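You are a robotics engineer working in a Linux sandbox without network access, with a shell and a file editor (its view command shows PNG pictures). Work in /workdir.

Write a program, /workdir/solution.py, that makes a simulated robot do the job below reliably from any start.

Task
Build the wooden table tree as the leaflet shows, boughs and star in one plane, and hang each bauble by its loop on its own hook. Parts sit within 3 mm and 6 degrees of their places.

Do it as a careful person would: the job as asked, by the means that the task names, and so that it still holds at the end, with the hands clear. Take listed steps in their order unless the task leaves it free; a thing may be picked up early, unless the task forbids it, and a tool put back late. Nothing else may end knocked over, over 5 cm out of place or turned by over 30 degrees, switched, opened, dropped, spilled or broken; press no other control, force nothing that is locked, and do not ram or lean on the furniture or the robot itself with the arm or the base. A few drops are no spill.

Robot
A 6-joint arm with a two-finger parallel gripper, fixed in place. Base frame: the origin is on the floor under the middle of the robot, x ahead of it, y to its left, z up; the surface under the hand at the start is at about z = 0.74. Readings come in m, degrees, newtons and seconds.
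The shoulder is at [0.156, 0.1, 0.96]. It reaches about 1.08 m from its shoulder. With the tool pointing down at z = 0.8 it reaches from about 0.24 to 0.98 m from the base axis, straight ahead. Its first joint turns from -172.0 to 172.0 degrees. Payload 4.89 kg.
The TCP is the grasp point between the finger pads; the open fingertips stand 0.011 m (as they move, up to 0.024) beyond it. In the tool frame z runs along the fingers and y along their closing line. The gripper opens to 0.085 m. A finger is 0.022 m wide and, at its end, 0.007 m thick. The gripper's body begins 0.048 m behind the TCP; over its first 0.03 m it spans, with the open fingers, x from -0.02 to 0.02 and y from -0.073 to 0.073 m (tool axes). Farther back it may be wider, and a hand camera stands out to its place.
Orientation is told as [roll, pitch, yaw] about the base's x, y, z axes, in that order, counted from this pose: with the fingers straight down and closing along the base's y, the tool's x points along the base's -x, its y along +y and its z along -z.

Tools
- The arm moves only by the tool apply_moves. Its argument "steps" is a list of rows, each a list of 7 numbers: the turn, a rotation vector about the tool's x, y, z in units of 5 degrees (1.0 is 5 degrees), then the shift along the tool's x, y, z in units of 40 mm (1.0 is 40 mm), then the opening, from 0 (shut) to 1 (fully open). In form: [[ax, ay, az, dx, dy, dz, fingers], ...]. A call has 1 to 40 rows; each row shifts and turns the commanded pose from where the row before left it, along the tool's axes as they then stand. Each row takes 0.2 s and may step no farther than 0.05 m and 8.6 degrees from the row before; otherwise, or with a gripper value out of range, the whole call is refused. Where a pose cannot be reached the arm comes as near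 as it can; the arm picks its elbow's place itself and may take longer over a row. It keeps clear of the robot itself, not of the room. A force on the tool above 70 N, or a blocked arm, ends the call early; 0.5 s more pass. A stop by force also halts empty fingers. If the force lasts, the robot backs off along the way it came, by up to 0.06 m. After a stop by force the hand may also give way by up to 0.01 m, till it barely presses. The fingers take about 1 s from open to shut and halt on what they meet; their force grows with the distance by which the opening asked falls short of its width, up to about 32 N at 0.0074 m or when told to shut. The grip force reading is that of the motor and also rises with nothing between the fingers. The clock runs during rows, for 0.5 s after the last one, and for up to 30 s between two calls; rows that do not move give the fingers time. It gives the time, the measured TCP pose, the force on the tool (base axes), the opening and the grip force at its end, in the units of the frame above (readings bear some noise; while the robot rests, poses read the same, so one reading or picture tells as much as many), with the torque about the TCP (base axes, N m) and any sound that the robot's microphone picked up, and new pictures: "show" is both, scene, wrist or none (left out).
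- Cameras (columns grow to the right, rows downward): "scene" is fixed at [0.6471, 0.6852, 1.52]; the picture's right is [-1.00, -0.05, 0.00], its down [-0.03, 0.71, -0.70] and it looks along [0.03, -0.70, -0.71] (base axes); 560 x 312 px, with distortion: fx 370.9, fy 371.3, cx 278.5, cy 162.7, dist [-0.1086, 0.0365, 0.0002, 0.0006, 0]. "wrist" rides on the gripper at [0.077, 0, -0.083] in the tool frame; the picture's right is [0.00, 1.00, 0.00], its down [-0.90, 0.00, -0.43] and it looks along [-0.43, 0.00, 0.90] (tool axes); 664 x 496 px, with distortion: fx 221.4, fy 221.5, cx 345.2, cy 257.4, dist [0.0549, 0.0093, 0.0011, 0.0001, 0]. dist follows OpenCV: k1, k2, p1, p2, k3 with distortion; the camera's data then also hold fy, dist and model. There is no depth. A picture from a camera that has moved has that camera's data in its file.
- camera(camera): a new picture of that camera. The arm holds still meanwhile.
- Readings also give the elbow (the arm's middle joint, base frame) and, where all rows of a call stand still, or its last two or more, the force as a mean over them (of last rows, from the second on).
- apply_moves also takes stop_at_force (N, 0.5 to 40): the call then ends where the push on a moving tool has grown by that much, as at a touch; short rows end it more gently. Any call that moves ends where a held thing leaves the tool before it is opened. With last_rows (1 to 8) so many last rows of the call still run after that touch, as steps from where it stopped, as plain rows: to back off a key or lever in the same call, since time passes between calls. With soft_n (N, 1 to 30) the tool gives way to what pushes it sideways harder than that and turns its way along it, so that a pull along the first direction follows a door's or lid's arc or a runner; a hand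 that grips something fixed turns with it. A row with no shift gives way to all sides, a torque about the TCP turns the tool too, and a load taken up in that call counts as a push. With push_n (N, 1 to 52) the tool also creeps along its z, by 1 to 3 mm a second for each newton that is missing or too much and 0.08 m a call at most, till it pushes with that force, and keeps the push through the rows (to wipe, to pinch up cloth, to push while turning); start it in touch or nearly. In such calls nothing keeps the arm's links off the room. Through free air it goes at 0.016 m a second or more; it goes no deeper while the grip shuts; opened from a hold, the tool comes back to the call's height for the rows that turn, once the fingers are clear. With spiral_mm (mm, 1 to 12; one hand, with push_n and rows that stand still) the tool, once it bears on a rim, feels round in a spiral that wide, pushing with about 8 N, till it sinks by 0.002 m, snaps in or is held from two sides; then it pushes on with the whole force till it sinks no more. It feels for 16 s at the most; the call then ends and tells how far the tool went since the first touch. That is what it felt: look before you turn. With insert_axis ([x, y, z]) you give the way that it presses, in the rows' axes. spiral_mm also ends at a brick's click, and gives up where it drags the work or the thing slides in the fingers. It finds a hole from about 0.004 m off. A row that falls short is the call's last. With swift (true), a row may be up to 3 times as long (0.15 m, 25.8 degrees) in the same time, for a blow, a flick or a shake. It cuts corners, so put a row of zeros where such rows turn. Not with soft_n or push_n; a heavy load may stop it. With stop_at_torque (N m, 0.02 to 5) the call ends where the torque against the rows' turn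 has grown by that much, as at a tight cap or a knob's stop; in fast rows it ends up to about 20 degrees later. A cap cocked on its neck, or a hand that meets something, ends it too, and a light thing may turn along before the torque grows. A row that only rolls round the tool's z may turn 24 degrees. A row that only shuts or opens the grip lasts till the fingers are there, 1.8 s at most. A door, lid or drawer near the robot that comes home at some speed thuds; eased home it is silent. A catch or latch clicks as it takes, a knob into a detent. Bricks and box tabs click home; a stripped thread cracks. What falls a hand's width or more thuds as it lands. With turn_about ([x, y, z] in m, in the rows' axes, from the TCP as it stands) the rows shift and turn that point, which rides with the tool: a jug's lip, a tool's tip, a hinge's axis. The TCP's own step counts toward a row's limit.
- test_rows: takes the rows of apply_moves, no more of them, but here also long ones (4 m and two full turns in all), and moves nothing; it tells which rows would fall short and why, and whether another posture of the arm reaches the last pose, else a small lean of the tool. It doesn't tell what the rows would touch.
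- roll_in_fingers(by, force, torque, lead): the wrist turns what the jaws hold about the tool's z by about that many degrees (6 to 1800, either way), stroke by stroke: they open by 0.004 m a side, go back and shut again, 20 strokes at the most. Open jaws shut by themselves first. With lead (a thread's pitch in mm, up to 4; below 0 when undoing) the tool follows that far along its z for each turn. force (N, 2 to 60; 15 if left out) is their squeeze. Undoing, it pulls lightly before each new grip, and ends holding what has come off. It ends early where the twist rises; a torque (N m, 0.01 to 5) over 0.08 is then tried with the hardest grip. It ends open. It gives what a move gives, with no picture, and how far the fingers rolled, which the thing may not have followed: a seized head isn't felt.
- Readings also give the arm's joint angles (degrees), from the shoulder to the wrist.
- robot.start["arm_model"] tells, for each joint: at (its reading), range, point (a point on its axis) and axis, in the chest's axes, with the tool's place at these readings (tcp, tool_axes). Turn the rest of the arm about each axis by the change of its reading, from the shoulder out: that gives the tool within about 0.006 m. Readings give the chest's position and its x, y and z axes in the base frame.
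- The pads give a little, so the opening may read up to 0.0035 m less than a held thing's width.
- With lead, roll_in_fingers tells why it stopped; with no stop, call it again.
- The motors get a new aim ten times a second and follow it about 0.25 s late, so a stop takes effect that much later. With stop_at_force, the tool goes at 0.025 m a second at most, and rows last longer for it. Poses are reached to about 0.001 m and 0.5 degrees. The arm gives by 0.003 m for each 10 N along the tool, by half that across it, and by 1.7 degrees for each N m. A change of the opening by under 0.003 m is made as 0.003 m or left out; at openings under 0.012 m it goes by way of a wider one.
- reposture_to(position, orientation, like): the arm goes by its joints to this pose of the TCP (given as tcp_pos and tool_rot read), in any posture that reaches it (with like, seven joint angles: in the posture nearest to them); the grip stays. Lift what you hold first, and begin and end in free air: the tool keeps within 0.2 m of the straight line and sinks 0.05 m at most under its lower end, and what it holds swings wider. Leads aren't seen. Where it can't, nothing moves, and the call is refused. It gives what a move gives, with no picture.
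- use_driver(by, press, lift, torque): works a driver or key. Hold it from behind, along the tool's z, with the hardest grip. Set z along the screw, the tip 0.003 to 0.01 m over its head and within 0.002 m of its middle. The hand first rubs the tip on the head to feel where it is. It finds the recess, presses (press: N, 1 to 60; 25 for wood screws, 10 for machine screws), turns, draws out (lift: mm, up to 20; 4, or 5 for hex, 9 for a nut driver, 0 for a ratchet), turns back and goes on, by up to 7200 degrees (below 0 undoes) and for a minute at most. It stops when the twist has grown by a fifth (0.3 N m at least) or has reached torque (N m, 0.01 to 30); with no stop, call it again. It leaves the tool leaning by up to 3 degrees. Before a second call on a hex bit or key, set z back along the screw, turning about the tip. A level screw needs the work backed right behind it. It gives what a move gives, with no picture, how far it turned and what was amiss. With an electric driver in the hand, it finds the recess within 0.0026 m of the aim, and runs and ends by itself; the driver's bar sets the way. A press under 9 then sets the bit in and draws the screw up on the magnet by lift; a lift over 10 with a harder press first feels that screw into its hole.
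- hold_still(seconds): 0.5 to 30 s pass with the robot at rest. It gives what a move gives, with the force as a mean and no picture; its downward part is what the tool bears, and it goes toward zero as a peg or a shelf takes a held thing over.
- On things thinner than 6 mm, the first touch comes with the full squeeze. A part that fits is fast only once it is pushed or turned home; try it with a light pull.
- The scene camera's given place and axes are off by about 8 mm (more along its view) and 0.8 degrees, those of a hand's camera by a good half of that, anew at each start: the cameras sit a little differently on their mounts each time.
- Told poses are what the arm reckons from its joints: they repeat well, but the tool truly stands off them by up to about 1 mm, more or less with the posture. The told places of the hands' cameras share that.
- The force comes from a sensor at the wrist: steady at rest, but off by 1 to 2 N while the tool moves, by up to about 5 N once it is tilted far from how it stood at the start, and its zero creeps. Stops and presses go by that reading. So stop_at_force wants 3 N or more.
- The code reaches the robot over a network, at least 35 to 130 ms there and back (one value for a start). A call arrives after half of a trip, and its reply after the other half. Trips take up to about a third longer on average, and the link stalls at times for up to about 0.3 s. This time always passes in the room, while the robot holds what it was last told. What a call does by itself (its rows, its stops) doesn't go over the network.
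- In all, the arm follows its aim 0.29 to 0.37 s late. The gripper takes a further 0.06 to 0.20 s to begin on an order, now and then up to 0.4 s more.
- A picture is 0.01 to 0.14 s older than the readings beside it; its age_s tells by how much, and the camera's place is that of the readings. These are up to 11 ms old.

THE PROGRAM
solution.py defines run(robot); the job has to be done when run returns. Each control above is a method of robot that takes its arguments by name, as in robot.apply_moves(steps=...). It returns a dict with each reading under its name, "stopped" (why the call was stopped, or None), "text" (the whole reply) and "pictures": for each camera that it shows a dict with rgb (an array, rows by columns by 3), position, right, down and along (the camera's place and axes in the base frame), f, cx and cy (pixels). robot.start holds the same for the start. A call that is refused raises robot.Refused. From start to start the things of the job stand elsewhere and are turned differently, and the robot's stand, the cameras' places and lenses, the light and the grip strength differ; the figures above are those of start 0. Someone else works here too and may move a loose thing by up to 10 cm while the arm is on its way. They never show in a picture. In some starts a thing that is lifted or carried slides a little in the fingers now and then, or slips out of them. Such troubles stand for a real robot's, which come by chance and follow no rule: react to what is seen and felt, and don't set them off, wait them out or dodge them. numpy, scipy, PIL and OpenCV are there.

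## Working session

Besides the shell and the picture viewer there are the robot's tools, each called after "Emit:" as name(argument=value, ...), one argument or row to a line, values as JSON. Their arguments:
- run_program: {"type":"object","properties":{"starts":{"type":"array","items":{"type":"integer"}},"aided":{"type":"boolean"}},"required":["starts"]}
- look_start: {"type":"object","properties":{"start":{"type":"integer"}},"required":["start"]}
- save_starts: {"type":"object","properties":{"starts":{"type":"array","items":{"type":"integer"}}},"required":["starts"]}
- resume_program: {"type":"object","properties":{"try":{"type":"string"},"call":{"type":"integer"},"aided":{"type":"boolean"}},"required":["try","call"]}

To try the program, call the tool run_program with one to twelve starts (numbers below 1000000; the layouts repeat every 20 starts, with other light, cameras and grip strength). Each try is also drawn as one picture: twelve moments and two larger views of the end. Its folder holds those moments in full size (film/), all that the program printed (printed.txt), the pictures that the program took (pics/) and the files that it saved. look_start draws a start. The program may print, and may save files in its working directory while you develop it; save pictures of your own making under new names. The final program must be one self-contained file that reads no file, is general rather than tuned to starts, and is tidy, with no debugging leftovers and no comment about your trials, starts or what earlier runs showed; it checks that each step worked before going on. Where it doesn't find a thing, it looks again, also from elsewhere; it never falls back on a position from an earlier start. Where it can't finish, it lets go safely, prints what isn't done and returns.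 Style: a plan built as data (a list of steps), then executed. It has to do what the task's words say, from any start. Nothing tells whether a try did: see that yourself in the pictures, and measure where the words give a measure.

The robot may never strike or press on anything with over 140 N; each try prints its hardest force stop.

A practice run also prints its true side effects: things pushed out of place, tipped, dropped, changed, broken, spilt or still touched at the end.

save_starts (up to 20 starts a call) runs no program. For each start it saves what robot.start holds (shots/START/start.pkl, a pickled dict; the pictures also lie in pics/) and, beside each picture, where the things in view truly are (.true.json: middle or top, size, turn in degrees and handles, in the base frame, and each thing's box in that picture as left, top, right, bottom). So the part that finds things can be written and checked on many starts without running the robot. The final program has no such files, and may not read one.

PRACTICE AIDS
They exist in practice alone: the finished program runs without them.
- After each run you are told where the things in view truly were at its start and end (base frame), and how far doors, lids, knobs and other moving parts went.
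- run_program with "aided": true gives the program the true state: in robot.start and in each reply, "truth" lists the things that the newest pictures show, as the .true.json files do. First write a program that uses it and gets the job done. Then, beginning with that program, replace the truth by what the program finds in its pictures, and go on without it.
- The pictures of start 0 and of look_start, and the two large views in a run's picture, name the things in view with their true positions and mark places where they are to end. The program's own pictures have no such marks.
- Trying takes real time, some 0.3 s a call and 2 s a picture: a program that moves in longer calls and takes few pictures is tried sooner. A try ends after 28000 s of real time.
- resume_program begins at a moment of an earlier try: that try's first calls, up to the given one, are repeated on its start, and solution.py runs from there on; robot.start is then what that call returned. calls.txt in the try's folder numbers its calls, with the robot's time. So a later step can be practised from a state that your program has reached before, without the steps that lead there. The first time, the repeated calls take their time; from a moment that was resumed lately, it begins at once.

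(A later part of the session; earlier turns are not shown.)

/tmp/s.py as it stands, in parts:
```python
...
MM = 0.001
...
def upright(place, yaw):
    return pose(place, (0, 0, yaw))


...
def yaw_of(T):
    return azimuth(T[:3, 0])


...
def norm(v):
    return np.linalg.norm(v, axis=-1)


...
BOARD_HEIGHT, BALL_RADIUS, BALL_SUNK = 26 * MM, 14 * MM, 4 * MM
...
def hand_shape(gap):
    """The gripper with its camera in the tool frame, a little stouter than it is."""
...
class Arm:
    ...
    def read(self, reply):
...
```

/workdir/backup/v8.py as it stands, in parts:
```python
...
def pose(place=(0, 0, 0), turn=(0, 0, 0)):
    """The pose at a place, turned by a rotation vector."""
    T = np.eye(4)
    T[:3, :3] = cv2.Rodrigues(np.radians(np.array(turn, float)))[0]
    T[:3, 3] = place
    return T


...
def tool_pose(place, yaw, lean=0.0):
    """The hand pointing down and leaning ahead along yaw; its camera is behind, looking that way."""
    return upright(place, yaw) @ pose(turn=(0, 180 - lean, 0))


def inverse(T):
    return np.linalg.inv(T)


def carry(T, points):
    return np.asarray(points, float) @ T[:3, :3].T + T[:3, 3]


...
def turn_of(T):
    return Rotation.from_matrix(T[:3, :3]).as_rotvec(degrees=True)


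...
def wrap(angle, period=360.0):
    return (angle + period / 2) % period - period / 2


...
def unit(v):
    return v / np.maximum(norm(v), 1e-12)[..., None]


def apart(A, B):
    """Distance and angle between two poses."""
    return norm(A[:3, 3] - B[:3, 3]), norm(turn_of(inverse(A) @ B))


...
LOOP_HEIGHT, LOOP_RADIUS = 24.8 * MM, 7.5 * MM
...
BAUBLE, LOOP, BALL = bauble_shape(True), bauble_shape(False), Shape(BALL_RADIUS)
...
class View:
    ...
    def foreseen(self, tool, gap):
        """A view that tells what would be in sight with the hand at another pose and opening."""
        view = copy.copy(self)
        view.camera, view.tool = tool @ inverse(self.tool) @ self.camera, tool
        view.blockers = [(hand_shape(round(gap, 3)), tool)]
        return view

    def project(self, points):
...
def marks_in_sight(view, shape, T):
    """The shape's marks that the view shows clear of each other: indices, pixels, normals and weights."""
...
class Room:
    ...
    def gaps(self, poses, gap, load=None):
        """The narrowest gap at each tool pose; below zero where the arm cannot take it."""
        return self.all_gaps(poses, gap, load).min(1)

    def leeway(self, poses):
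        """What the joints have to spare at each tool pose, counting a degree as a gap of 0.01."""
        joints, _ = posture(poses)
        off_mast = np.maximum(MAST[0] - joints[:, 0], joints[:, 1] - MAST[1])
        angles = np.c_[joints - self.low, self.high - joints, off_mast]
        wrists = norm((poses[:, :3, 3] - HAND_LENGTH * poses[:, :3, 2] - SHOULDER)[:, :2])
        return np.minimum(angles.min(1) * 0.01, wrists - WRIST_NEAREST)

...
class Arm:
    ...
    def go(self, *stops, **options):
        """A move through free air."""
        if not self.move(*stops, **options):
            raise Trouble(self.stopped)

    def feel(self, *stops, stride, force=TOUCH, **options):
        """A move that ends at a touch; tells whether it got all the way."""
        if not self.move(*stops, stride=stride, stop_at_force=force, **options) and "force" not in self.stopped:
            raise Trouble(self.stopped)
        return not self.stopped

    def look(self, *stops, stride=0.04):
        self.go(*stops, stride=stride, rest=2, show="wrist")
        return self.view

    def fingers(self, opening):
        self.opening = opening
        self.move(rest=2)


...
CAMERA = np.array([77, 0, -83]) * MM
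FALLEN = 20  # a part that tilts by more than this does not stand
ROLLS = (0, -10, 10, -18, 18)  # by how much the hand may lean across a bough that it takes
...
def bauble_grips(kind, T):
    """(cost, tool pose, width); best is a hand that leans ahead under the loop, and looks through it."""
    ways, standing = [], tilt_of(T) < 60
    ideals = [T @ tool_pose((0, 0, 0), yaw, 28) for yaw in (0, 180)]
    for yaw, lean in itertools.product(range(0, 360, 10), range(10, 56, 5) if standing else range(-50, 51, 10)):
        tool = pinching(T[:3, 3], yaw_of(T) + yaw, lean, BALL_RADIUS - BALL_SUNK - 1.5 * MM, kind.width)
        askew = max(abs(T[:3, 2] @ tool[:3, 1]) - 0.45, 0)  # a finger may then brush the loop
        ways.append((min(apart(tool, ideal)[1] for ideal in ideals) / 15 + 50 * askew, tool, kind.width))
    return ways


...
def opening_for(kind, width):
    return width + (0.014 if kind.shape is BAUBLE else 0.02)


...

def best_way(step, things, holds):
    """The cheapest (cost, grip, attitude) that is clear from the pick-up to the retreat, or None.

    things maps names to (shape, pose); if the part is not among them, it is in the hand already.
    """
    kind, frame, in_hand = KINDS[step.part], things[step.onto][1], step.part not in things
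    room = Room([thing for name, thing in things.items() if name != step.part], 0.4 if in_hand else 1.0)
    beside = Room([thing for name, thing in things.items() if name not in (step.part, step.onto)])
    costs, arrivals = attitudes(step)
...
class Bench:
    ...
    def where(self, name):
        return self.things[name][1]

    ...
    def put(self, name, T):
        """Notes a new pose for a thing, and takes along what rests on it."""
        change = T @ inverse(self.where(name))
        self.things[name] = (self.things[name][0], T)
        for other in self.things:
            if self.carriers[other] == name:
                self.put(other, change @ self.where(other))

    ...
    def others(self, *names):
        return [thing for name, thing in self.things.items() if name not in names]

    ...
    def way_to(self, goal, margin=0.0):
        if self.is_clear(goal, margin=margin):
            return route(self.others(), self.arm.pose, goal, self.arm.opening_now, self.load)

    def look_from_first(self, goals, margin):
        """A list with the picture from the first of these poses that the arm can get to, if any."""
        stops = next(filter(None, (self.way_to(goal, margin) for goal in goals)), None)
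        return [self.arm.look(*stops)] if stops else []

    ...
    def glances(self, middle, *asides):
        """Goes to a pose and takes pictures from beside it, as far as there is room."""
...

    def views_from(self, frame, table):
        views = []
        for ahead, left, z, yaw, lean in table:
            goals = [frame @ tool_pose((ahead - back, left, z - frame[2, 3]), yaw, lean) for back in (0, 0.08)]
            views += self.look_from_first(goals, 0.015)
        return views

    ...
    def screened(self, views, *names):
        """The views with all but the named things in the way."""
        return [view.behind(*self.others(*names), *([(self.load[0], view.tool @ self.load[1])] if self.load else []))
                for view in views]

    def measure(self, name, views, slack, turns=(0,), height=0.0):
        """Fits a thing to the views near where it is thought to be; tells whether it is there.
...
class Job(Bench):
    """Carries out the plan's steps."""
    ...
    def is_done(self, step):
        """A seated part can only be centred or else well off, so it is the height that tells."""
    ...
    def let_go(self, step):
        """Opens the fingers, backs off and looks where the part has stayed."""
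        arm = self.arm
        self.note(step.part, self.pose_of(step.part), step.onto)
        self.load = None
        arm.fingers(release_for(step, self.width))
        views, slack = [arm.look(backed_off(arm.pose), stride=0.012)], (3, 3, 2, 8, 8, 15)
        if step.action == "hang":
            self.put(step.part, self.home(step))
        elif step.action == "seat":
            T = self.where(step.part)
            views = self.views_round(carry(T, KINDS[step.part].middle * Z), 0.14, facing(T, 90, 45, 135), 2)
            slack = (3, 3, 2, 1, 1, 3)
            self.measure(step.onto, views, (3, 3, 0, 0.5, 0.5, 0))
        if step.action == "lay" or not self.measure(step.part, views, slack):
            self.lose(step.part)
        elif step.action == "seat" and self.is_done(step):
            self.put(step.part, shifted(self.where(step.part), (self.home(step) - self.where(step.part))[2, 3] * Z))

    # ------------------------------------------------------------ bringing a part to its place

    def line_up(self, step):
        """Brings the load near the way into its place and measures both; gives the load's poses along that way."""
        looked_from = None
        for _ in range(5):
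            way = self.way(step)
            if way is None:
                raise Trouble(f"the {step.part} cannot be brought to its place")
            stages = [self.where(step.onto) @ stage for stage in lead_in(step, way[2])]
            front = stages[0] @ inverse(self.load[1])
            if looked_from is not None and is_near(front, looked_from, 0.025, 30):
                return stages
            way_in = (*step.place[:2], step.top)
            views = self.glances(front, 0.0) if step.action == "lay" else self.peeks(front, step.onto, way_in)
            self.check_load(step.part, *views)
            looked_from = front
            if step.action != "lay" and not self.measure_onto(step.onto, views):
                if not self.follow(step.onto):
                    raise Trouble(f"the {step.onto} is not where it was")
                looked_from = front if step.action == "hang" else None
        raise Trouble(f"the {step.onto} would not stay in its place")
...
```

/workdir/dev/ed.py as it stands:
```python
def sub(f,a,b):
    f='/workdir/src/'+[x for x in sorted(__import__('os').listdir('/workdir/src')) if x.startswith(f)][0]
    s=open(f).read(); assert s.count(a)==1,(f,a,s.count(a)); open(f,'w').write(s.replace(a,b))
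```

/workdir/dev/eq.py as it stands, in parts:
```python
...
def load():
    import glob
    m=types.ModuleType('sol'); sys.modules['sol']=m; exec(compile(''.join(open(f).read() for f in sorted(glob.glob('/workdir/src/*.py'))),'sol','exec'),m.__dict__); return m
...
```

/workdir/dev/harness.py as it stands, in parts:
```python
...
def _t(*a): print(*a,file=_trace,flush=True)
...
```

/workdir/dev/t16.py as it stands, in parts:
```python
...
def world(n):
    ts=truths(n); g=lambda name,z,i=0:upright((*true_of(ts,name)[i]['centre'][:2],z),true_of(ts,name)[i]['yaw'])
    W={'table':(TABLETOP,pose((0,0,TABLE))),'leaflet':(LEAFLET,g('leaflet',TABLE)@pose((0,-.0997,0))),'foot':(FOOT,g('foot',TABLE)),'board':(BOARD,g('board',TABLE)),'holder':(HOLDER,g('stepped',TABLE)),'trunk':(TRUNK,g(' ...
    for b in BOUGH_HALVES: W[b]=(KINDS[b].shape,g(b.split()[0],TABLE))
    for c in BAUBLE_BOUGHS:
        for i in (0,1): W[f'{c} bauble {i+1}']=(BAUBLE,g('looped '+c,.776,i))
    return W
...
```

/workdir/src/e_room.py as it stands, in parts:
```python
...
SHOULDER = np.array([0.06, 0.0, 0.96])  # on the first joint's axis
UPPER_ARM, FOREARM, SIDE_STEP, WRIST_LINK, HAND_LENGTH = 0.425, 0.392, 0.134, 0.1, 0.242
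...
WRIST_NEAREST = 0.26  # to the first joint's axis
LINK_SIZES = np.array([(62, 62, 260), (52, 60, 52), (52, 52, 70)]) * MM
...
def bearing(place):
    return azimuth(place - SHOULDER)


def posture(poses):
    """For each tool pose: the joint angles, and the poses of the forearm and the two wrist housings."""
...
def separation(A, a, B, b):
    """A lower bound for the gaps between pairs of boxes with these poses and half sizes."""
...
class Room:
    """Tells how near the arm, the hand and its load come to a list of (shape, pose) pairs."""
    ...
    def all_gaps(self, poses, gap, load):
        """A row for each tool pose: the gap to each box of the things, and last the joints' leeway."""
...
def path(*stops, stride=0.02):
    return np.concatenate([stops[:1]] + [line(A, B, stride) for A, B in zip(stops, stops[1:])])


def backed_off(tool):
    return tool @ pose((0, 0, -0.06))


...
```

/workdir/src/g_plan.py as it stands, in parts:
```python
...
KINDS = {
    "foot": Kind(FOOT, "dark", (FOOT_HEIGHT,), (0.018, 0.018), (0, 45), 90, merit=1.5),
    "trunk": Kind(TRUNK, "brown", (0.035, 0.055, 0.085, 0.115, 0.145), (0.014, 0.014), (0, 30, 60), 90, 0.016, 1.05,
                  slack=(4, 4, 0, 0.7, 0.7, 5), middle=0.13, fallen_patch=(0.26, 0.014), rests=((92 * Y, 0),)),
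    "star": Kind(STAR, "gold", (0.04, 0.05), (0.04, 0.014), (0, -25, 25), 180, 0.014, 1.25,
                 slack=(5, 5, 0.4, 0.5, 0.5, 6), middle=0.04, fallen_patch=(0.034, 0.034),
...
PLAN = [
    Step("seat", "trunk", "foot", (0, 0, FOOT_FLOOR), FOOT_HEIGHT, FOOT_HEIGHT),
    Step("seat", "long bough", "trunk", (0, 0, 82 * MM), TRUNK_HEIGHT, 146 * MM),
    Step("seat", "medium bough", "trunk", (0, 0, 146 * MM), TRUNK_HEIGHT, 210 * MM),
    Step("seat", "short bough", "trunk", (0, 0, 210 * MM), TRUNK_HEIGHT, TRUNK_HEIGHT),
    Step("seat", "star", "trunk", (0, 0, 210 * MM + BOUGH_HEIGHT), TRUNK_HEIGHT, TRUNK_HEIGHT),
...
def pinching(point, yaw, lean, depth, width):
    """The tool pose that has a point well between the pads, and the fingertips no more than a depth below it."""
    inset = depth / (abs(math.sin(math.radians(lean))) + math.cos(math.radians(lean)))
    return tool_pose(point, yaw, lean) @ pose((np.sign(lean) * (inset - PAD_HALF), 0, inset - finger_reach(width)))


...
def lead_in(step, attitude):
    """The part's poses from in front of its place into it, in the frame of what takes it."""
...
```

```bash
cd /workdir; cat > dev/t77.py <<'EOF'
exec(open('/workdir/dev/t16.py').read().split("if __name__")[0])
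# what binds for an upright release: by (yaw offset, lean)
def binder(W,s,poses,gap):
    names=[n for n in W if n!=s.part]; room=Room([W[n] for n in names],1.0)
    own=[n for n in names for _ in W[n][0].bulk]+['J']
    G=room.all_gaps(poses,gap,None); p,o=np.unravel_index(G.argmin(),G.shape); nm=own[o]
    if nm=='J':
        j,_=posture(poses[p:p+1]); j=j[0]; a=np.r_[j-room.low,room.high-j]; w=norm((poses[p,:3,3]-HAND_LENGTH*poses[p,:3,2]-SHOULDER)[:2])-WRIST_NEAREST
        nm='Wn' if w<a.min()*.01 else f'J{a.argmin()%6+1}'+'-+'[a.argmin()//6]
    else:
        _,links=posture(poses[p:p+1]); bulk=hand_shape(round(gap,3)).bulk
        boxes=np.concatenate([links[0],poses[p]@np.array([b for b,_ in bulk])]); sizes=np.r_[LINK_SIZES,[z for _,z in bulk]]
        m=separation(boxes,sizes,np.tile(room.boxes[o],(len(boxes),1,1)),np.tile(room.sizes[o],(len(boxes),1))).argmin()
        nm=nm[:3]+'/'+['fore','w1','w2','tip','fin','knu','tip','fin','knu','body','cyl','back','cam'][m]
    return G.min(),nm
for a in sys.argv[1:]:
    n,plane,part=a.split(','); W=world(int(n))
    for s in PLAN:
        k=KINDS[s.part]
        if s.part==f'red bauble {part}':
            home=W[s.onto][1]@upright(s.place,0); print(a,home[:3,3].round(3),round(yaw_of(home)),'bearing',round(bearing(home[:3,3])))
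            for y in range(-60,61,20):
                row=[]
                for l in (10,20,30,40,50):
                    tool=pinching((0,0,0),y+(180 if s.place[0]>0 else 0),l,BALL_RADIUS-BALL_SUNK-1.5*MM,k.width)
                    way=path(*[W[s.onto][1]@T@tool for T in lead_in(s,upright(s.place,0))])
                    g1=binder(W,s,way,k.width); g2=binder(W,s,path(way[-1],backed_off(way[-1])),k.width+.014)
                    g,nm=min(g1,g2); row.append(f'{g*1000:5.0f} {nm:9s}')
                print(f'{y:4d}',*row)
        W[s.part]=(k.shape,W[s.onto][1]@upright(s.place,int(plane) if s.part=='trunk' else 0))
EOF
python dev/t77.py 1,0,1 2,0,1 3,90,2 9,90,1 8,0,2 10,90,1 11,90,1 5,0,1
```

```text
1,0,1 [ 0.63 -0.03  0.8 ] -34 bearing -3
 -60   -14 lon/fin     -12 lon/fin     -10 lon/fin      -7 lon/fin      -4 lon/fin  
 -40    -8 lon/fin      -7 lon/fin      -5 lon/fin      -3 lon/fin      -0 lon/tip  
 -20   -11 sta/w2       -2 lon/knu      -1 lon/fin       1 lon/tip       3 lea/cyl  
   0   -21 J6-         -36 J6-         -54 J6-         -73 J6-         -93 J6-      
  20  -145 J6+        -148 J6+        -151 J6+        -154 J6+        -157 J6+      
  40   -31 sta/w2       -7 lon/fin     -14 J6+         -40 J6+         -66 J6+      
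  60   -38 sta/w2      -12 lon/fin     -10 lon/fin      -7 lon/fin      -4 lon/fin  
2,0,1 [ 0.65 -0.17  0.8 ] -74 bearing -16
 -60   -14 lon/fin     -12 lon/fin     -10 lon/fin      -7 lon/fin      -4 lon/fin  
 -40    -8 lon/fin      -7 lon/fin      -5 lon/fin      -3 lon/fin      -0 lon/tip  
 -20    -6 med/back     -2 lon/knu      -1 lon/fin      -9 lea/cam     -26 lea/cam  
   0    -0 med/cyl       1 lea/cam     -16 lea/cam     -34 lea/cam     -53 lea/cyl  
  20    -6 med/back     -5 lea/cam     -22 lea/cam     -44 lea/cam     -64 lea/cam  
  40  -141 J6-        -144 J6-        -147 J6-        -151 J6-        -154 J6-      
  60   -37 J6+         -52 J6+         -69 J6+         -85 J6+        -102 J6+      
3,90,2 [ 0.85 -0.04  0.8 ] -164 bearing -3
 -60   -27 sta/w1      -12 lon/fin    -140 J3-        -140 J3-        -140 J3-      
 -40   -68 J6-         -78 J6-        -140 J3-        -140 J3-        -140 J3-      
 -20   -97 J6+        -104 J6+        -140 J3-        -140 J3-        -140 J3-      
   0   -24 sta/fore    -33 sta/fore   -140 J3-        -140 J3-        -140 J3-      
  20   -31 sta/fore    -36 sta/fore   -140 J3-        -140 J3-        -140 J3-      
  40   -39 sta/fore    -47 sta/fore    -49 sta/fore   -140 J3-        -140 J3-      
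  60   -42 sta/fore    -65 sta/fore    -47 sta/fore    -18 sho/fore     -4 lon/fin  
9,90,1 [ 0.75 -0.07  0.8 ] 22 bearing -6
 -60   -36 sta/w1      -12 lon/fin     -22 J6-         -46 J6-        -140 J3-      
 -40  -163 J6-        -163 J6-        -164 J6-        -165 J6-        -166 J6-      
 -20   -27 sta/fore    -23 J6+         -40 J6+        -140 J3-        -140 J3-      
   0   -37 sta/fore    -21 sta/fore    -12 sta/fore    -23 sta/fore   -140 J3-      
  20   -45 sta/fore    -34 sta/fore    -25 sta/fore    -24 sta/fore    -16 sta/fore 
  40   -57 sta/fore    -54 sta/fore    -38 sta/fore    -10 sta/fore     -0 lon/tip  
  60   -63 sta/fore    -68 sta/fore    -34 sho/fore    -13 sho/fore     -4 lon/fin  
8,0,2 [0.74 0.07 0.8 ] -138 bearing 6
 -60   -58 J6-         -70 J6-         -83 J6-         -97 J6-        -140 J3-      
 -40  -117 J6+        -122 J6+        -128 J6+        -135 J6+        -141 J6+      
 -20   -45 sta/fore    -21 sta/fore    -11 sta/fore    -22 sta/fore   -140 J3-      
   0   -52 sta/fore    -31 sta/fore    -19 sta/fore    -21 sta/fore    -64 J3-      
  20   -62 sta/fore    -47 sta/fore    -30 sta/fore    -11 sta/fore      3 lon/tip  
  40   -68 sta/fore    -57 sta/fore    -22 sta/fore    -12 sho/fore     -0 lon/tip  
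  60   -67 sta/fore    -57 sta/fore    -24 sho/fore     -7 lon/fin      -4 lon/fin  
10,90,1 [ 0.65 -0.05  0.8 ] 39 bearing -5
 -60  -143 J6-        -146 J6-        -149 J6-        -153 J6-        -156 J6-      
 -40   -51 sta/fore    -52 J6+         -67 J6+         -83 J6+        -100 J6+      
 -20   -57 sta/fore    -26 sta/fore     -6 sta/fore      1 lon/tip      -1 sta/fore 
   0   -66 sta/fore    -41 sta/fore    -22 sta/fore     -3 sta/fore      4 sta/fore 
  20   -61 sta/fore    -51 sta/fore    -19 sta/fore      1 lon/tip       3 lon/tip  
  40   -58 sta/fore    -46 sta/fore    -14 sho/fore     -3 sho/fore     -0 lon/tip  
  60   -56 sta/fore    -50 sta/fore    -13 sta/fore     -7 lon/fin      -4 lon/fin  
11,90,1 [ 0.65 -0.33  0.8 ] -93 bearing -30
 -60   -14 lon/fin     -12 lon/fin     -10 lon/fin      -7 lon/fin      -4 lon/fin  
 -40    -8 lon/fin      -7 lon/fin      -5 lon/fin      -3 lon/fin      -0 lon/tip  
 -20    -6 med/back     -2 lon/knu      -1 lon/fin       1 lon/tip      -9 lea/cam  
   0    -0 med/cyl       1 lea/cam     -14 lea/cam     -28 lea/cam     -45 lea/cam  
  20    -6 med/back    -16 lea/cam     -33 lea/cam     -52 lea/cam     -73 lea/cam  
  40   -79 J6-         -88 J6-         -98 J6-        -109 J6-        -140 J3-      
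  60   -97 J6+        -105 J6+        -114 J6+        -123 J6+        -140 J3-      
5,0,1 [ 0.24 -0.39  0.8 ] 138 bearing -65
 -60   -14 lon/fin     -12 lon/fin     -17 J3+         -49 J3+         -54 J3+      
 -40    -8 lon/fin      -7 lon/fin     -57 J3+        -106 J3+        -220 J4+      
 -20    -6 med/back     -2 lon/knu     -68 J3+        -137 J3+        -226 J3+      
   0    -0 med/back      2 lon/fin     -43 J3+        -101 J3+        -202 J1-      
  20    -6 med/back     -2 lon/knu     -18 J1-        -107 J1-        -189 J1-      
  40    -8 lon/fin      -7 lon/fin     -11 J1-         -79 J1-        -137 J1-      
  60   -14 lon/fin     -12 lon/fin     -10 lon/fin     -29 J1-         -69 J1-      
```

```bash
cd /workdir; python dev/t66.py 036 038 039; python - <<'EOF'
import pickle,numpy as np
R=pickle.load(open('/tmp/tw.pkl','rb'))
from collections import defaultdict
D=defaultdict(list)
for r in R:
    y,ro,p=r[4]; D[(int(round(y)),int(ro),int(p))].append((round(r[5],1),round(r[7],1),round(r[8],1)))
for k in sorted(D):
    a=np.array(D[k]); print(k,len(a),'before',a[:,0].mean().round(1),'end mean',a[:,2].mean().round(1),'sd',a[:,2].std().round(1),'max',np.abs(a[:,2]).max(),'later change',np.abs(a[:,2]-a[:,1]).max().round(1))
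EOF
cat dev/harness.py; cat dev/ed.py
```

```text
162 twist pct [1.  2.  3.9 5.  7. ] tilt [1. 2. 5.]
('036_start147', 'red', '2', 0.58, array([ -0.,   0., -10.]), -1.0, 11, -6.0, -6.0, 1)
('036_start149', 'red', '2', 3.31, array([-14.,  24., -10.]), -19.0, 25, -6.0, -6.0, 1)
('036_start152', 'red', '2', 0.87, array([ -0., -16.,   0.]), 1.0, 16, 6.0, 6.0, 0)
('036_start163', 'red', '2', 6.32, array([-22., -16.,  20.]), -26.0, 26, -5.0, -6.0, 2)
('038_start155', 'red', '2', 0.27, array([-0.,  8.,  0.]), 4.0, 9, 6.0, 6.0, 1)
('039_start168', 'red', '2', 0.89, array([ -5.,   8., -10.]), -6.0, 12, -7.0, -7.0, 2)
('039_start172', 'red', '2', 2.25, array([ -8.,   8., -10.]), -10.0, 13, -7.0, -7.0, 0)
roll 0 136 rms twist 1.7
roll 8 13 rms twist 3.7
roll 16 8 rms twist 4.4
roll 24 5 rms twist 3.2
(-22, -16, 20) 1 before -26.0 end mean -6.0 sd 0.0 max 6.0 later change 1.0
(-14, 24, -10) 1 before -19.0 end mean -6.0 sd 0.0 max 6.0 later change 0.0
(-10, 16, -10) 2 before -12.5 end mean -1.5 sd 3.5 max 5.0 later change 1.0
(-8, 8, -10) 1 before -10.0 end mean -7.0 sd 0.0 max 7.0 later change 0.0
(-5, 8, -10) 1 before -6.0 end mean -7.0 sd 0.0 max 7.0 later change 0.0
(0, -16, 0) 3 before 0.7 end mean 0.0 sd 4.3 max 6.0 later change 0.0
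(0, -8, 0) 5 before -1.0 end mean -1.6 sd 1.0 max 3.0 later change 0.0
(0, 0, -10) 4 before 0.5 end mean -1.2 sd 4.2 max 6.0 later change 0.0
(0, 0, 0) 130 before -0.4 end mean -0.3 sd 1.5 max 5.0 later change 1.0
(0, 0, 10) 2 before -0.5 end mean -2.0 sd 1.0 max 3.0 later change 0.0
(0, 8, 0) 6 before 0.0 end mean 0.3 sd 3.2 max 6.0 later change 0.0
(0, 16, 0) 2 before 0.5 end mean 1.0 sd 4.0 max 5.0 later change 0.0
(0, 24, 0) 2 before -1.0 end mean -1.5 sd 0.5 max 2.0 later change 0.0
(3, 24, 0) 1 before 2.0 end mean 0.0 sd 0.0 max 0.0 later change 0.0
(10, 24, 0) 1 before 10.0 end mean 3.0 sd 0.0 max 3.0 later change 0.0

import pickle as _pickle, time as _time, traceback as _tb
np.set_printoptions(precision=2,suppress=True,linewidth=200)
_trace=open('trace.txt','w')
def _t(*a): print(*a,file=_trace,flush=True)
def _sp(T): return f"{np.round(T[:3,3]*1000,2)} yaw {yaw_of(T):.2f} up {np.round(np.degrees(T[:2,2]),2)}"
class _Spy:
    def __init__(s,robot): s._r=robot; s.log=[dict(robot.start,call='start',n=0)]; s.start=robot.start; s.Refused=robot.Refused; s.n=0; s.seen={}; s.fits=[]
    def __getattr__(s,name):
        f=getattr(s._r,name)
        def call(**kw):
            r=f(**kw); s.n+=1
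            s.log.append(dict(r,call=name,n=s.n,args={k:v for k,v in kw.items()}))
            opts={k:v for k,v in kw.items() if k!='steps'}
            if name=='apply_moves': _t(f"    #{s.n} t={r['time']} {len(kw['steps'])}r {opts or ''} {np.round(np.array(r['tcp_pos'])*1000,1)} F{r['contact_force']} gap {r['finger_gap']} {r['stopped'] or ''} {[v for k,v in r.items() if k.startswith('out of reach')] or ''} {r.get('sound') or ''}")
            return r
        return call
_names={id(v):k for k,v in globals().items() if isinstance(v,Shape)}; _names.update({id(k.shape):n for n,k in KINDS.items() if 'bough' in n})
_fit=fit; _depth=[0]
def fit(shape,T,views,slack,*a,**k):
    f=_fit(shape,T,views,slack,*a,**k)
    if not _depth[0]:
        D=inverse(T)@f.pose; _t(f"  fit{len(SPY.fits)} {_names.get(id(shape))} v{len(views)} sup {f.support:.2f} moved {D[:3,3]*1000} {turn_of(D)} -> {_sp(f.pose)}")
        SPY.fits.append(dict(shape=_names.get(id(shape)),T=T,slack=slack,a=a,k=k,pose=f.pose,support=f.support,views=[(v.n,v.camera,[(_names.get(id(s)),P) for s,P in v.blockers[1:]]) for v in views]))
    return f
_bf=best_fit
def best_fit(shape,starts,views,slack,*a,merit=lambda f:f.support,**k):
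    starts=list(starts); _depth[0]+=1
    try: fs=[fit(shape,T,views,slack,*a,**k) for T in starts]
    finally: _depth[0]-=1
    return fit(shape,starts[int(np.argmax([merit(f) for f in fs]))],views,slack,*a,**k)
_vi=View.__init__
def _vinit(self,*a,**k): _vi(self,*a,**k); self.n=SPY.n
View.__init__=_vinit
def _quiet(f):
    def g(*a,**k):
        _depth[0]+=1; t=_time.time()
        try: r=f(*a,**k)
        finally: _depth[0]-=1
        _t(f"  {f.__name__} {_names.get(id(getattr(a[0],'shape',None)),'')} {'None' if r is None else _sp(r) if isinstance(r,np.ndarray) else ''} {_time.time()-t:.1f}s"); return r
    return g
find,find_board,find_leaflet=_quiet(find),_quiet(find_board),_quiet(find_leaflet)
_bw=best_way
def best_way(step,things,holds):
    t=_time.time(); r=_bw(step,things,holds)
    if _depth[0]: return r
    _t(f"  way {step.action} {step.part} {'None' if r is None else f'cost {r[0]:.2f} lean {180-tilt_of(r[1].tool):.0f} grip {r[1].tool[:3,3]*1000} att {turn_of(r[2])}'} {_time.time()-t:.1f}s"); return r
def _traced(cls,name):
    f=getattr(cls,name)
    def g(self,*a,**k):
        _t(f"== {name} {getattr(a[0],'part',a[0] if isinstance(a[0],str) else '') if a else ''} after #{SPY.n}")
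        try: return f(self,*a,**k)
        except Trouble as e: _t(f"!! {name}: {e}"); raise
    setattr(cls,name,g)
for _n in ('survey','take','seat','hang','let_go','lay','seek','follow','find_fallen','fallen_since','set_down'):
    if hasattr(Job,_n): _traced(Job,_n)
_cp=Job.choose_plane
def _cpq(self):
    _depth[0]+=1
    try: _cp(self)
    finally: _depth[0]-=1
Job.choose_plane=_cpq
_cl=Job.check_load
def _clq(self,name,*views):
    h=self.load[1]; r=_cl(self,name,*views); D=inverse(h)@self.load[1]; _t(f"  load {'SLID' if abs(D[2,3])>.002 else ''} {D[:3,3]*1000} {turn_of(D)}"); return r
Job.check_load=_clq
_run=run
def run(robot):
    spy=_Spy(robot); globals()['SPY']=spy; t=_time.time()
    try: _run(spy)
    except Exception: _t(_tb.format_exc()); raise
    finally:
        _pickle.dump(spy.log,open('log.pkl','wb')); _pickle.dump(spy.fits,open('fits.pkl','wb')); _t(f'real {_time.time()-t:.0f}s cpu {_time.process_time():.0f}s')
_sg=sightings
def sightings(*a,**k):
    t=_time.time(); r=_sg(*a,**k); _t('  sightings',[_sp(T) for T in r[:4]],f'{_time.time()-t:.1f}s'); return r
_ji=Job.__init__
def _jinit(self,robot): _ji(self,robot); globals()['JOB']=self
Job.__init__=_jinit
_mv=Arm.move
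def _mvq(self,*stops,**k):
    if stops and 'stop_at_force' not in k:
        P=path(self.pose,*stops,stride=.005); things=list(JOB.things.items()); names=[n for n,(s,_) in things for _ in s.bulk]+['joints']
        g=Room([t for _,t in things]).all_gaps(P,self.opening_now,JOB.load); lim=np.minimum(g[0]-1.5*MM,MM); lim[-1]=-.02
        bad=np.flatnonzero((g<lim).any(0))
        if len(bad): _t(f"~~ tight #{SPY.n+1}",sorted({(names[b],round(g[0,b]*1000),round(g[:,b].min()*1000)) for b in bad})[:4],len(P))
    return _mv(self,*stops,**k)
Arm.move=_mvq
def sub(f,a,b):
    f='/workdir/src/'+[x for x in sorted(__import__('os').listdir('/workdir/src')) if x.startswith(f)][0]
    s=open(f).read(); assert s.count(a)==1,(f,a,s.count(a)); open(f,'w').write(s.replace(a,b))
```

```bash
cd /workdir
mkdir -p backup/src_v8 && cp src/*.py backup/src_v8/
cat > /tmp/e.py <<'EOF'
exec(open('dev/ed.py').read())
sub('g_','''def best_way(step, things, holds):''','''def squaring(name, things, twist):
    """The tool poses at which to take a hanging bauble by its ball and to let it go without its twist, or None."""
    kind, T = KINDS[name], things[name][1]
    room = Room([thing for other, thing in things.items() if other != name], 1.0)
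    opening, untwist = opening_for(kind, kind.width), upright(T[:3, 3] + 0.5 * MM * Z, -twist) @ pose(-T[:3, 3])
    ways = sorted(itertools.product(range(0, 360, 10), range(15, 61, 5), range(-24, 25, 8)),
                  key=lambda way: norm([wrap(way[0], 180), way[1] - 30, way[2]]))
    grasps = np.array([upright(T[:3, 3], yaw_of(T) + yaw) @ pose(turn=roll * X)
                       @ pinching((0, 0, 0), 0, lean, BALL_DEPTH, kind.width) for yaw, lean, roll in ways])
    for grasp in grasps[room.leeway(grasps) > MM]:
        stops = backed_off(grasp), grasp, untwist @ grasp, backed_off(untwist @ grasp)
        if room.gaps(stops[1:3], opening).min() > MM and room.gaps(path(*stops), opening).min() > MM:
            return stops[1:3]
    return None


def best_way(step, things, holds):''')
sub('g_','lean, BALL_RADIUS - BALL_SUNK - 1.5 * MM, kind.width)','lean, BALL_DEPTH, kind.width)')
sub('g_','''FALLEN = 20 ''','''BALL_DEPTH = BALL_RADIUS - BALL_SUNK - 1.5 * MM  # how far below a ball's middle the fingertips may go
FALLEN = 20 ''')
sub('i_','''        views, slack = [arm.look(backed_off(arm.pose), stride=0.012)], (3, 3, 2, 8, 8, 15)
        if step.action == "hang":
            self.put(step.part, self.home(step))
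''','''        views, slack = [arm.look(backed_off(arm.pose), stride=0.012)], (3, 3, 2, 8, 8, 15)
        aslant = apart(self.where(step.part), self.home(step))[1] > 4
        if step.action == "hang":
            self.put(step.part, self.home(step))
''')
sub('i_','''(self.home(step) - self.where(step.part))[2, 3] * Z))
''','''(self.home(step) - self.where(step.part))[2, 3] * Z))
        elif step.action == "hang" and aslant and self.is_done(step):
            self.straighten(step)

    def straighten(self, step):
        """A bauble that was let go aslant may have turned on its hook; if so, the fingers turn it back."""
        name, arm = step.part, self.arm
        for _ in range(3):
            self.put(name, self.home(step))
            if not self.measure(name, self.loop_views(name), (2, 2, 1, 2, 2, 12), (0, -10, 10)):
                return
            twist = turn_of(self.where(name) @ inverse(self.home(step)))[2]
            way = abs(twist) > 3.5 and squaring(name, self.things, twist)
            stops = way and self.way_to(backed_off(way[0]))
            if not stops:
                return
            arm.go(*stops)
            if arm.feel(way[0], stride=0.005):
                arm.fingers(0.0)
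                arm.feel(way[1], stride=0.002)
                arm.fingers(opening_for(KINDS[name], KINDS[name].width))
            arm.go(backed_off(arm.pose), stride=0.012)
''')
sub('h_','''    def views_from(self, frame, table):''','''    def loop_views(self, name):
        """Close pictures of a hanging bauble from two sides, from where a twist of its loop shows best."""
        T, gap = self.where(name), self.arm.opening_now
        loop, swing = carry(T, LOOP_HEIGHT * Z), T @ pose(turn=Z) @ inverse(T)
        spots = np.array([tool_pose(loop, yaw_of(T) + yaw, lean) @ pose((-0.04, aside, -back))
                          for yaw in range(0, 360, 20) for lean in (10, 25, 40)
                          for aside in (-0.05, 0, 0.05) for back in (0.035, 0.07, 0.12)])
        spots = spots[Room(self.others(), 1.0).gaps(spots, gap) > 0.012]

        def outlook(tool):
            view, = self.screened([self.arm.view.foreseen(tool, gap)], name)
            index, pixels, normals, weights = marks_in_sight(view, LOOP, T)
            shifts = np.sum((view.project(carry(swing @ T, LOOP.points[index])) - pixels) * normals, 1)
            return weights @ shifts ** 2

        ranked, views = sorted(spots, key=outlook, reverse=True), []
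        for _ in range(2):
            views += self.look_from_first(ranked, 0.0)
            ranked = [tool for tool in ranked
                      if all(unit(carry(tool, CAMERA) - loop) @ unit(view.eye - loop) < 0.8 for view in views)]
        return views

    def views_from(self, frame, table):''')
EOF
python /tmp/e.py
cat > dev/inject3.py <<'EOF'

# ---- experiment: hang with deliberate twists, extra pictures
import random as _rnd
_att=attitudes; _tw={}
def attitudes(step):
    c,A=_att(step)
    if step.action!='hang' or _depth[0]: return c,A
    want=_tw.setdefault(step.part,_rnd.choice((0,-5,5,-10,10,-10,10,-20,20)))
    yaw=np.array([wrap(yaw_of(T),180) for T in A]); c=c-np.abs(yaw)/2.5-(yaw/15)**2+np.abs(yaw-want)/2.5
    o=np.argsort(c); return c[o],A[o]
_st=Job.straighten
def _stq(self,step):
    _t(f'== straighten {step.part} after #{SPY.n}')
    if _EXTRA:
        T=self.where(step.part); v=self.glances(self.arm.pose,.08,-.08)
        self.put(step.part,self.home(step)); self.measure(step.part,v,(2,2,1,2,2,12),(0,-10,10)); _t(f'  glance twist {turn_of(self.where(step.part)@inverse(self.home(step)))[2]:.1f} #{SPY.n}')
    _st(self,step)
Job.straighten=_stq
_EXTRA=True
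EOF
cat >> dev/harness.py <<'EOF'
_ms=Job.measure
def _msq(self,name,views,slack,*a,**k):
    r=_ms(self,name,views,slack,*a,**k)
    if slack[5]==12:
        s=[s for s in PLAN if s.part==name][0]; _t(f'  twist {name} {turn_of(self.where(name)@inverse(self.home(s)))[2]:.1f} ok {r} views {[v.n for v in views]}')
    return r
Job.measure=_msq
_sq=squaring
def squaring(name,things,twist):
    t=_time.time(); r=_sq(name,things,twist)
    _t('  squaring',name,f'{twist:.1f}',None if r is None else Rotation.from_matrix((inverse(upright((0,0,0),yaw_of(things[name][1])))@r[0])[:3,:3]@np.diag([-1,1,-1.])).as_euler('ZXY',degrees=True).round(),f'{_time.time()-t:.1f}s'); return r
squaring.__wrapped__=_sq
EOF
cat > dev/t78.py <<'EOF'
exec(open('/workdir/dev/t16.py').read().split("if __name__")[0])
# squaring feasibility on all layouts / hooks
PL={0:90,1:0,2:0,3:90,4:90,5:0,6:90,7:90,8:0,9:90,10:90,11:90,12:90,13:0,14:0,15:90,16:90,17:0,18:90,19:0}
for n in range(int(sys.argv[1]),20,2):
    W=world(n); out=f'{n:2d}'; t0=time.time()
    for s in PLAN:
        k=KINDS[s.part]; H=W[s.onto][1]@upright(s.place,PL[n] if s.part=='trunk' else 0)
        if s.action=='hang':
            out+=' |'
            for tw in (-8,8):
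                W[s.part]=(k.shape,H@pose(turn=tw*Z)); r=squaring(s.part,W,tw)
                if r is None: out+=' NONE'
                else:
                    e=Rotation.from_matrix((inverse(W[s.part][1])@r[0])[:3,:3]@np.diag([-1,1,-1.])).as_euler('ZXY',degrees=True)
                    e=(round(wrap(e[0],180)),round(e[1]),round(-e[2])); out+=' .' if e==(0,0,30) else f' {e[0]},{e[1]},{e[2]}'
        W[s.part]=(k.shape,H)
    print(out,f'{time.time()-t0:.0f}s',flush=True)
EOF
head -20 dev/tools.py
(python dev/t78.py 0 > /tmp/a0.txt &  python dev/t78.py 1 > /tmp/a1.txt; wait); sort -n /tmp/a0.txt /tmp/a1.txt
```

```text
import sys,pickle,glob,os,json
sys.path.insert(0,'/workdir/dev')
for f in sorted(glob.glob('/workdir/src/*.py')): exec(compile(open(f).read(),f,'exec'),globals())
np.set_printoptions(precision=2,suppress=True,linewidth=180)
def tool_of(r):
    T=pose(r['tcp_pos']); T[:3,:3]=Rotation.from_euler('xyz',r['tool_rot'],degrees=True).as_matrix()@np.diag([-1.,1,-1]); return T
def loadviews(run,mount):
    return [View(r['pictures']['wrist'],mount,tool_of(r),r['finger_gap']) for r in pickle.load(open(f'/workdir/runs/{run}/log.pkl','rb')) if isinstance(r,dict) and r.get('pictures') and 'wrist' in r['pictures']]
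def draw(view,items,sc=3,crop=True,pad=25,size=None,hand=False):
    im=np.ascontiguousarray(view.image.astype(np.uint8)[...,::-1]); im=(255*(im/255.)**0.8).astype(np.uint8)
    im=cv2.resize(im,None,fx=sc,fy=sc,interpolation=cv2.INTER_CUBIC); allp=[]
    for shape,T in items:
        idx,px,n,w=marks_in_sight(view,shape.seen_from(carry(inverse(T),view.eye)),T); allp.append(px)
        for p in px: cv2.circle(im,tuple(np.round(((p+.5)*sc-.5)*16).astype(int)),16,(255,0,255),-1,cv2.LINE_AA,4)
    if hand:
        s,T=view.blockers[0]
        for c in s.corners:
            P=carry(T,c); P=np.concatenate([a+(b-a)*np.linspace(0,1,12)[:,None] for a in P for b in P]); P=P[(P-view.eye)@view.camera[:3,2]>0.01]
            cv2.polylines(im,[cv2.convexHull((view.project(P)*sc).astype(np.int32))],True,(0,255,255),1)
    if crop and allp and len(np.concatenate(allp)):
 0 | . . | . . | . . | . . | . . | . . 2s
 1 | 0,8,30 -10,8,30 | 0,0,25 0,-8,30 | 0,8,30 -10,8,30 | . . | 0,8,30 -10,8,30 | . . 2s
 2 | . 0,0,25 | . . | . . | . . | . . | . . 2s
 3 | . . | 50,16,50 50,16,50 | . . | 0,0,20 0,8,25 | . . | 10,0,25 0,0,25 3s
 4 | 0,8,30 . | . . | 0,8,30 . | . . | . . | . . 2s
 5 | 0,0,25 0,0,25 | 0,-8,30 0,-8,30 | . . | 0,-8,30 . | . . | 0,-8,30 . 2s
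 6 | 10,-8,25 0,-8,25 | 0,0,25 0,0,25 | 10,0,25 0,-8,30 | . . | 10,0,25 0,-8,30 | . . 2s
 7 | 0,8,30 0,8,30 | . . | 0,8,30 0,8,30 | . . | . . | . . 2s
 8 | . . | 20,8,45 10,8,50 | . . | . . | . . | . . 2s
 9 | -20,-16,25 -10,-24,20 | . . | . . | . . | . . | . . 2s
10 | -10,-8,35 0,8,45 | . . | . . | . . | . . | . . 2s
11 | 0,0,25 0,0,20 | . . | . . | . . | . . | . . 2s
12 | . . | . . | . . | . . | . . | . . 2s
13 | 0,8,25 0,8,25 | 0,8,30 . | 0,0,25 . | 0,8,30 . | . . | . . 2s
14 | . . | . . | . . | . . | . . | . . 2s
15 | 0,-8,40 0,8,30 | . . | 0,-8,35 0,8,30 | . . | . . | . . 2s
16 | . . | 0,8,45 0,8,40 | . . | . 0,-8,30 | . . | . . 2s
17 | . . | . . | . . | . . | . . | . . 2s
18 | 0,8,35 0,0,40 | . . | 0,-8,30 0,-8,30 | . . | . . | . . 2s
19 | 0,0,35 0,-8,35 | . . | 0,-8,25 0,8,35 | . . | . . | . . 2s
```

```bash
cd /workdir; cat src/*.py dev/harness.py dev/inject3.py > solution.py; python -c "import ast;ast.parse(open('solution.py').read())"
```

```text
(no output)
```

Emit:
run_program(
  starts=[202,203,209,210],
  aided=true,
)

```text
start 202: the program ran to its end; ended at 747 s after 239 calls; force stops 0; side effects: none; picture: runs/041_start202/film.png
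truly, at the start (base frame, m): round tree foot middle [0.62, -0.054, 0.758], turned -74.0 degrees; stepped tree trunk middle [0.805, 0.011, 0.878], turned -133.0 degrees; tree star middle [0.564, -0.31, 0.802], turned -135.0 degrees; long fir bough middle [0.856, 0.173, 0.757], turned -51.0 degrees; looped red bauble middle [0.459, -0.164, 0.785], turned -135.0 degrees; looped red bauble middle [0.416, -0.207, 0.785], turned -135.0 degrees; medium fir bough middle [0.77, 0.167, 0.757], turned -45.0 degrees; looped silver bauble middle [0.498, -0.204, 0.785], turned -135.0 degrees; looped silver bauble middle [0.456, -0.246, 0.785], turned -135.0 degrees; short fir bough middle [0.662, 0.164, 0.757], turned -59.0 degrees; looped blue bauble middle [0.538, -0.243, 0.785], turned -135.0 degrees; looped blue bauble middle [0.496, -0.286, 0.785], turned -135.0 degrees; trunk holder block middle [0.805, 0.011, 0.755], turned -133.0 degrees
truly, at the end (base frame, m): round tree foot middle [0.621, -0.054, 0.758], turned -75.0 degrees; stepped tree trunk middle [0.621, -0.054, 0.879], turned -76.0 degrees; tree star middle [0.621, -0.053, 1.026], turned 103.0 degrees; long fir bough middle [0.621, -0.054, 0.845], turned -76.0 degrees; looped red bauble middle [0.592, 0.068, 0.81], turned 106.0 degrees; looped red bauble middle [0.651, -0.174, 0.81], turned -78.0 degrees; medium fir bough middle [0.621, -0.054, 0.909], turned -76.0 degrees; looped silver bauble middle [0.6, 0.037, 0.874], turned 105.0 degrees; looped silver bauble middle [0.643, -0.144, 0.874], turned -76.0 degrees; short fir bough middle [0.621, -0.053, 0.973], turned -76.0 degrees; looped blue bauble middle [0.606, 0.006, 0.938], turned 105.0 degrees; looped blue bauble middle [0.636, -0.112, 0.938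], turned -76.0 degrees; dimpled bauble board middle [0.499, -0.246, 0.753], turned -135.0 degrees; tree leaflet middle [0.796, -0.29, 0.873], turned -135.0 degrees; trunk holder block middle [0.805, 0.011, 0.755], turned -133.0 degrees
The tree is built and its baubles hang.

start 203: the program ran to its end; ended at 934 s after 284 calls; force stops 0; side effects: none; picture: runs/041_start203/film.png
truly, at the start (base frame, m): round tree foot middle [0.73, -0.077, 0.758], turned 106.0 degrees; stepped tree trunk middle [0.938, 0.016, 0.878], turned -138.0 degrees; tree star middle [0.569, -0.226, 0.802], turned -121.0 degrees; long fir bough middle [0.993, 0.191, 0.757], turned 107.0 degrees; looped red bauble middle [0.432, -0.11, 0.785], turned -121.0 degrees; looped red bauble middle [0.402, -0.162, 0.785], turned -121.0 degrees; medium fir bough middle [0.807, 0.197, 0.757], turned -50.0 degrees; looped silver bauble middle [0.48, -0.139, 0.785], turned -121.0 degrees; looped silver bauble middle [0.45, -0.19, 0.785], turned -121.0 degrees; short fir bough middle [0.627, 0.098, 0.757], turned 60.0 degrees; looped blue bauble middle [0.529, -0.167, 0.785], turned -121.0 degrees; looped blue bauble middle [0.498, -0.219, 0.785], turned -121.0 degrees; dimpled bauble board middle [0.49, -0.179, 0.753], turned -121.0 degrees; tree leaflet middle [0.869, -0.274, 0.873], turned -135.0 degrees
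truly, at the end (base frame, m): round tree foot middle [0.73, -0.077, 0.758], turned 106.0 degrees; stepped tree trunk middle [0.73, -0.077, 0.879], turned -165.0 degrees; tree star middle [0.73, -0.077, 1.026], turned -165.0 degrees; long fir bough middle [0.73, -0.077, 0.845], turned -165.0 degrees; looped red bauble middle [0.609, -0.109, 0.81], turned -166.0 degrees; looped red bauble middle [0.851, -0.045, 0.81], turned 15.0 degrees; medium fir bough middle [0.73, -0.077, 0.909], turned 15.0 degrees; looped silver bauble middle [0.64, -0.102, 0.874], turned -164.0 degrees; looped silver bauble middle [0.819, -0.052, 0.874], turned 16.0 degrees; short fir bough middle [0.73, -0.077, 0.973], turned 15.0 degrees; looped blue bauble middle [0.788, -0.062, 0.938], turned 14.0 degrees; looped blue bauble middle [0.671, -0.092, 0.938], turned -164.0 degrees; trunk holder block middle [0.938, 0.016, 0.755], turned -138.0 degrees; tree leaflet middle [0.869, -0.274, 0.873], turned -135.0 degrees; dimpled bauble board middle [0.49, -0.179, 0.753], turned -121.0 degrees
The tree is built and its baubles hang.

start 209: the program ran to its end; ended at 863 s after 267 calls; force stops 0; side effects: none; picture: runs/041_start209/film.png
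truly, at the start (base frame, m): round tree foot middle [0.633, -0.118, 0.758], turned -68.0 degrees; stepped tree trunk middle [0.822, -0.04, 0.878], turned -130.0 degrees; tree star middle [0.54, -0.307, 0.802], turned -137.0 degrees; long fir bough middle [0.893, 0.156, 0.757], turned -38.0 degrees; looped red bauble middle [0.44, -0.158, 0.785], turned -137.0 degrees; looped red bauble middle [0.396, -0.199, 0.785], turned -137.0 degrees; medium fir bough middle [0.813, 0.114, 0.757], turned -29.0 degrees; looped silver bauble middle [0.478, -0.199, 0.785], turned -137.0 degrees; looped silver bauble middle [0.435, -0.24, 0.785], turned -137.0 degrees; short fir bough middle [0.581, 0.084, 0.757], turned 29.0 degrees; looped blue bauble middle [0.517, -0.239, 0.785], turned -137.0 degrees; looped blue bauble middle [0.473, -0.281, 0.785], turned -137.0 degrees; dimpled bauble board middle [0.476, -0.24, 0.753], turned -137.0 degrees; tree leaflet middle [0.796, -0.29, 0.873], turned -135.0 degrees; trunk holder block middle [0.822, -0.04, 0.755], turned -130.0 degrees
truly, at the end (base frame, m): round tree foot middle [0.633, -0.118, 0.758], turned -68.0 degrees; stepped tree trunk middle [0.633, -0.118, 0.879], turned -69.0 degrees; tree star middle [0.633, -0.118, 1.026], turned -160.0 degrees; long fir bough middle [0.633, -0.118, 0.845], turned 19.0 degrees; looped red bauble middle [0.515, -0.159, 0.81], turned -161.0 degrees; looped red bauble middle [0.751, -0.077, 0.81], turned -161.0 degrees; medium fir bough middle [0.633, -0.118, 0.909], turned 20.0 degrees; looped silver bauble middle [0.546, -0.149, 0.874], turned -164.0 degrees; looped silver bauble middle [0.72, -0.086, 0.874], turned 20.0 degrees; short fir bough middle [0.633, -0.118, 0.973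], turned 21.0 degrees; looped blue bauble middle [0.69, -0.097, 0.938], turned 21.0 degrees; looped blue bauble middle [0.576, -0.14, 0.938], turned -161.0 degrees; trunk holder block middle [0.822, -0.04, 0.755], turned -130.0 degrees; dimpled bauble board middle [0.477, -0.241, 0.753], turned -137.0 degrees; tree leaflet middle [0.796, -0.29, 0.873], turned -135.0 degrees
Setback: stopped in row 6: the held thing left the tool; the commanded pose is now the measured one.
Setback: the silver bauble 2's loop is off the line of its hook.
The tree is built and its baubles hang.

start 210: the program ran to its end; ended at 818 s after 255 calls; force stops 0; side effects: none; picture: runs/041_start210/film.png
truly, at the start (base frame, m): round tree foot middle [0.554, -0.127, 0.758], turned -51.0 degrees; stepped tree trunk middle [0.899, -0.095, 0.878], turned -107.0 degrees; tree star middle [0.453, -0.309, 0.802], turned -135.0 degrees; long fir bough middle [0.965, 0.092, 0.757], turned -46.0 degrees; looped red bauble middle [0.349, -0.163, 0.785], turned -135.0 degrees; looped red bauble middle [0.306, -0.205, 0.785], turned -135.0 degrees; medium fir bough middle [0.782, 0.117, 0.757], turned 164.0 degrees; looped silver bauble middle [0.388, -0.202, 0.785], turned -135.0 degrees; looped silver bauble middle [0.346, -0.245, 0.785], turned -135.0 degrees; short fir bough middle [0.715, 0.008, 0.757], turned -36.0 degrees; looped blue bauble middle [0.428, -0.242, 0.785], turned -135.0 degrees; looped blue bauble middle [0.386, -0.284, 0.785], turned -135.0 degrees
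truly, at the end (base frame, m): round tree foot middle [0.553, -0.127, 0.758], turned -51.0 degrees; stepped tree trunk middle [0.553, -0.127, 0.879], turned -141.0 degrees; tree star middle [0.554, -0.127, 1.026], turned -141.0 degrees; long fir bough middle [0.553, -0.127, 0.845], turned 38.0 degrees; looped red bauble middle [0.456, -0.205, 0.81], turned -141.0 degrees; looped red bauble middle [0.651, -0.05, 0.81], turned 39.0 degrees; medium fir bough middle [0.553, -0.127, 0.909], turned -141.0 degrees; looped silver bauble middle [0.481, -0.185, 0.874], turned -139.0 degrees; looped silver bauble middle [0.625, -0.068, 0.874], turned 39.0 degrees; short fir bough middle [0.554, -0.127, 0.973], turned -142.0 degrees; looped blue bauble middle [0.601, -0.09, 0.938], turned 39.0 degrees; looped blue bauble middle [0.506, -0.165, 0.938], turned -135.0 degrees; dimpled bauble board middle [0.388, -0.244, 0.753], turned -135.0 degrees
The tree is built and its baubles hang.
```

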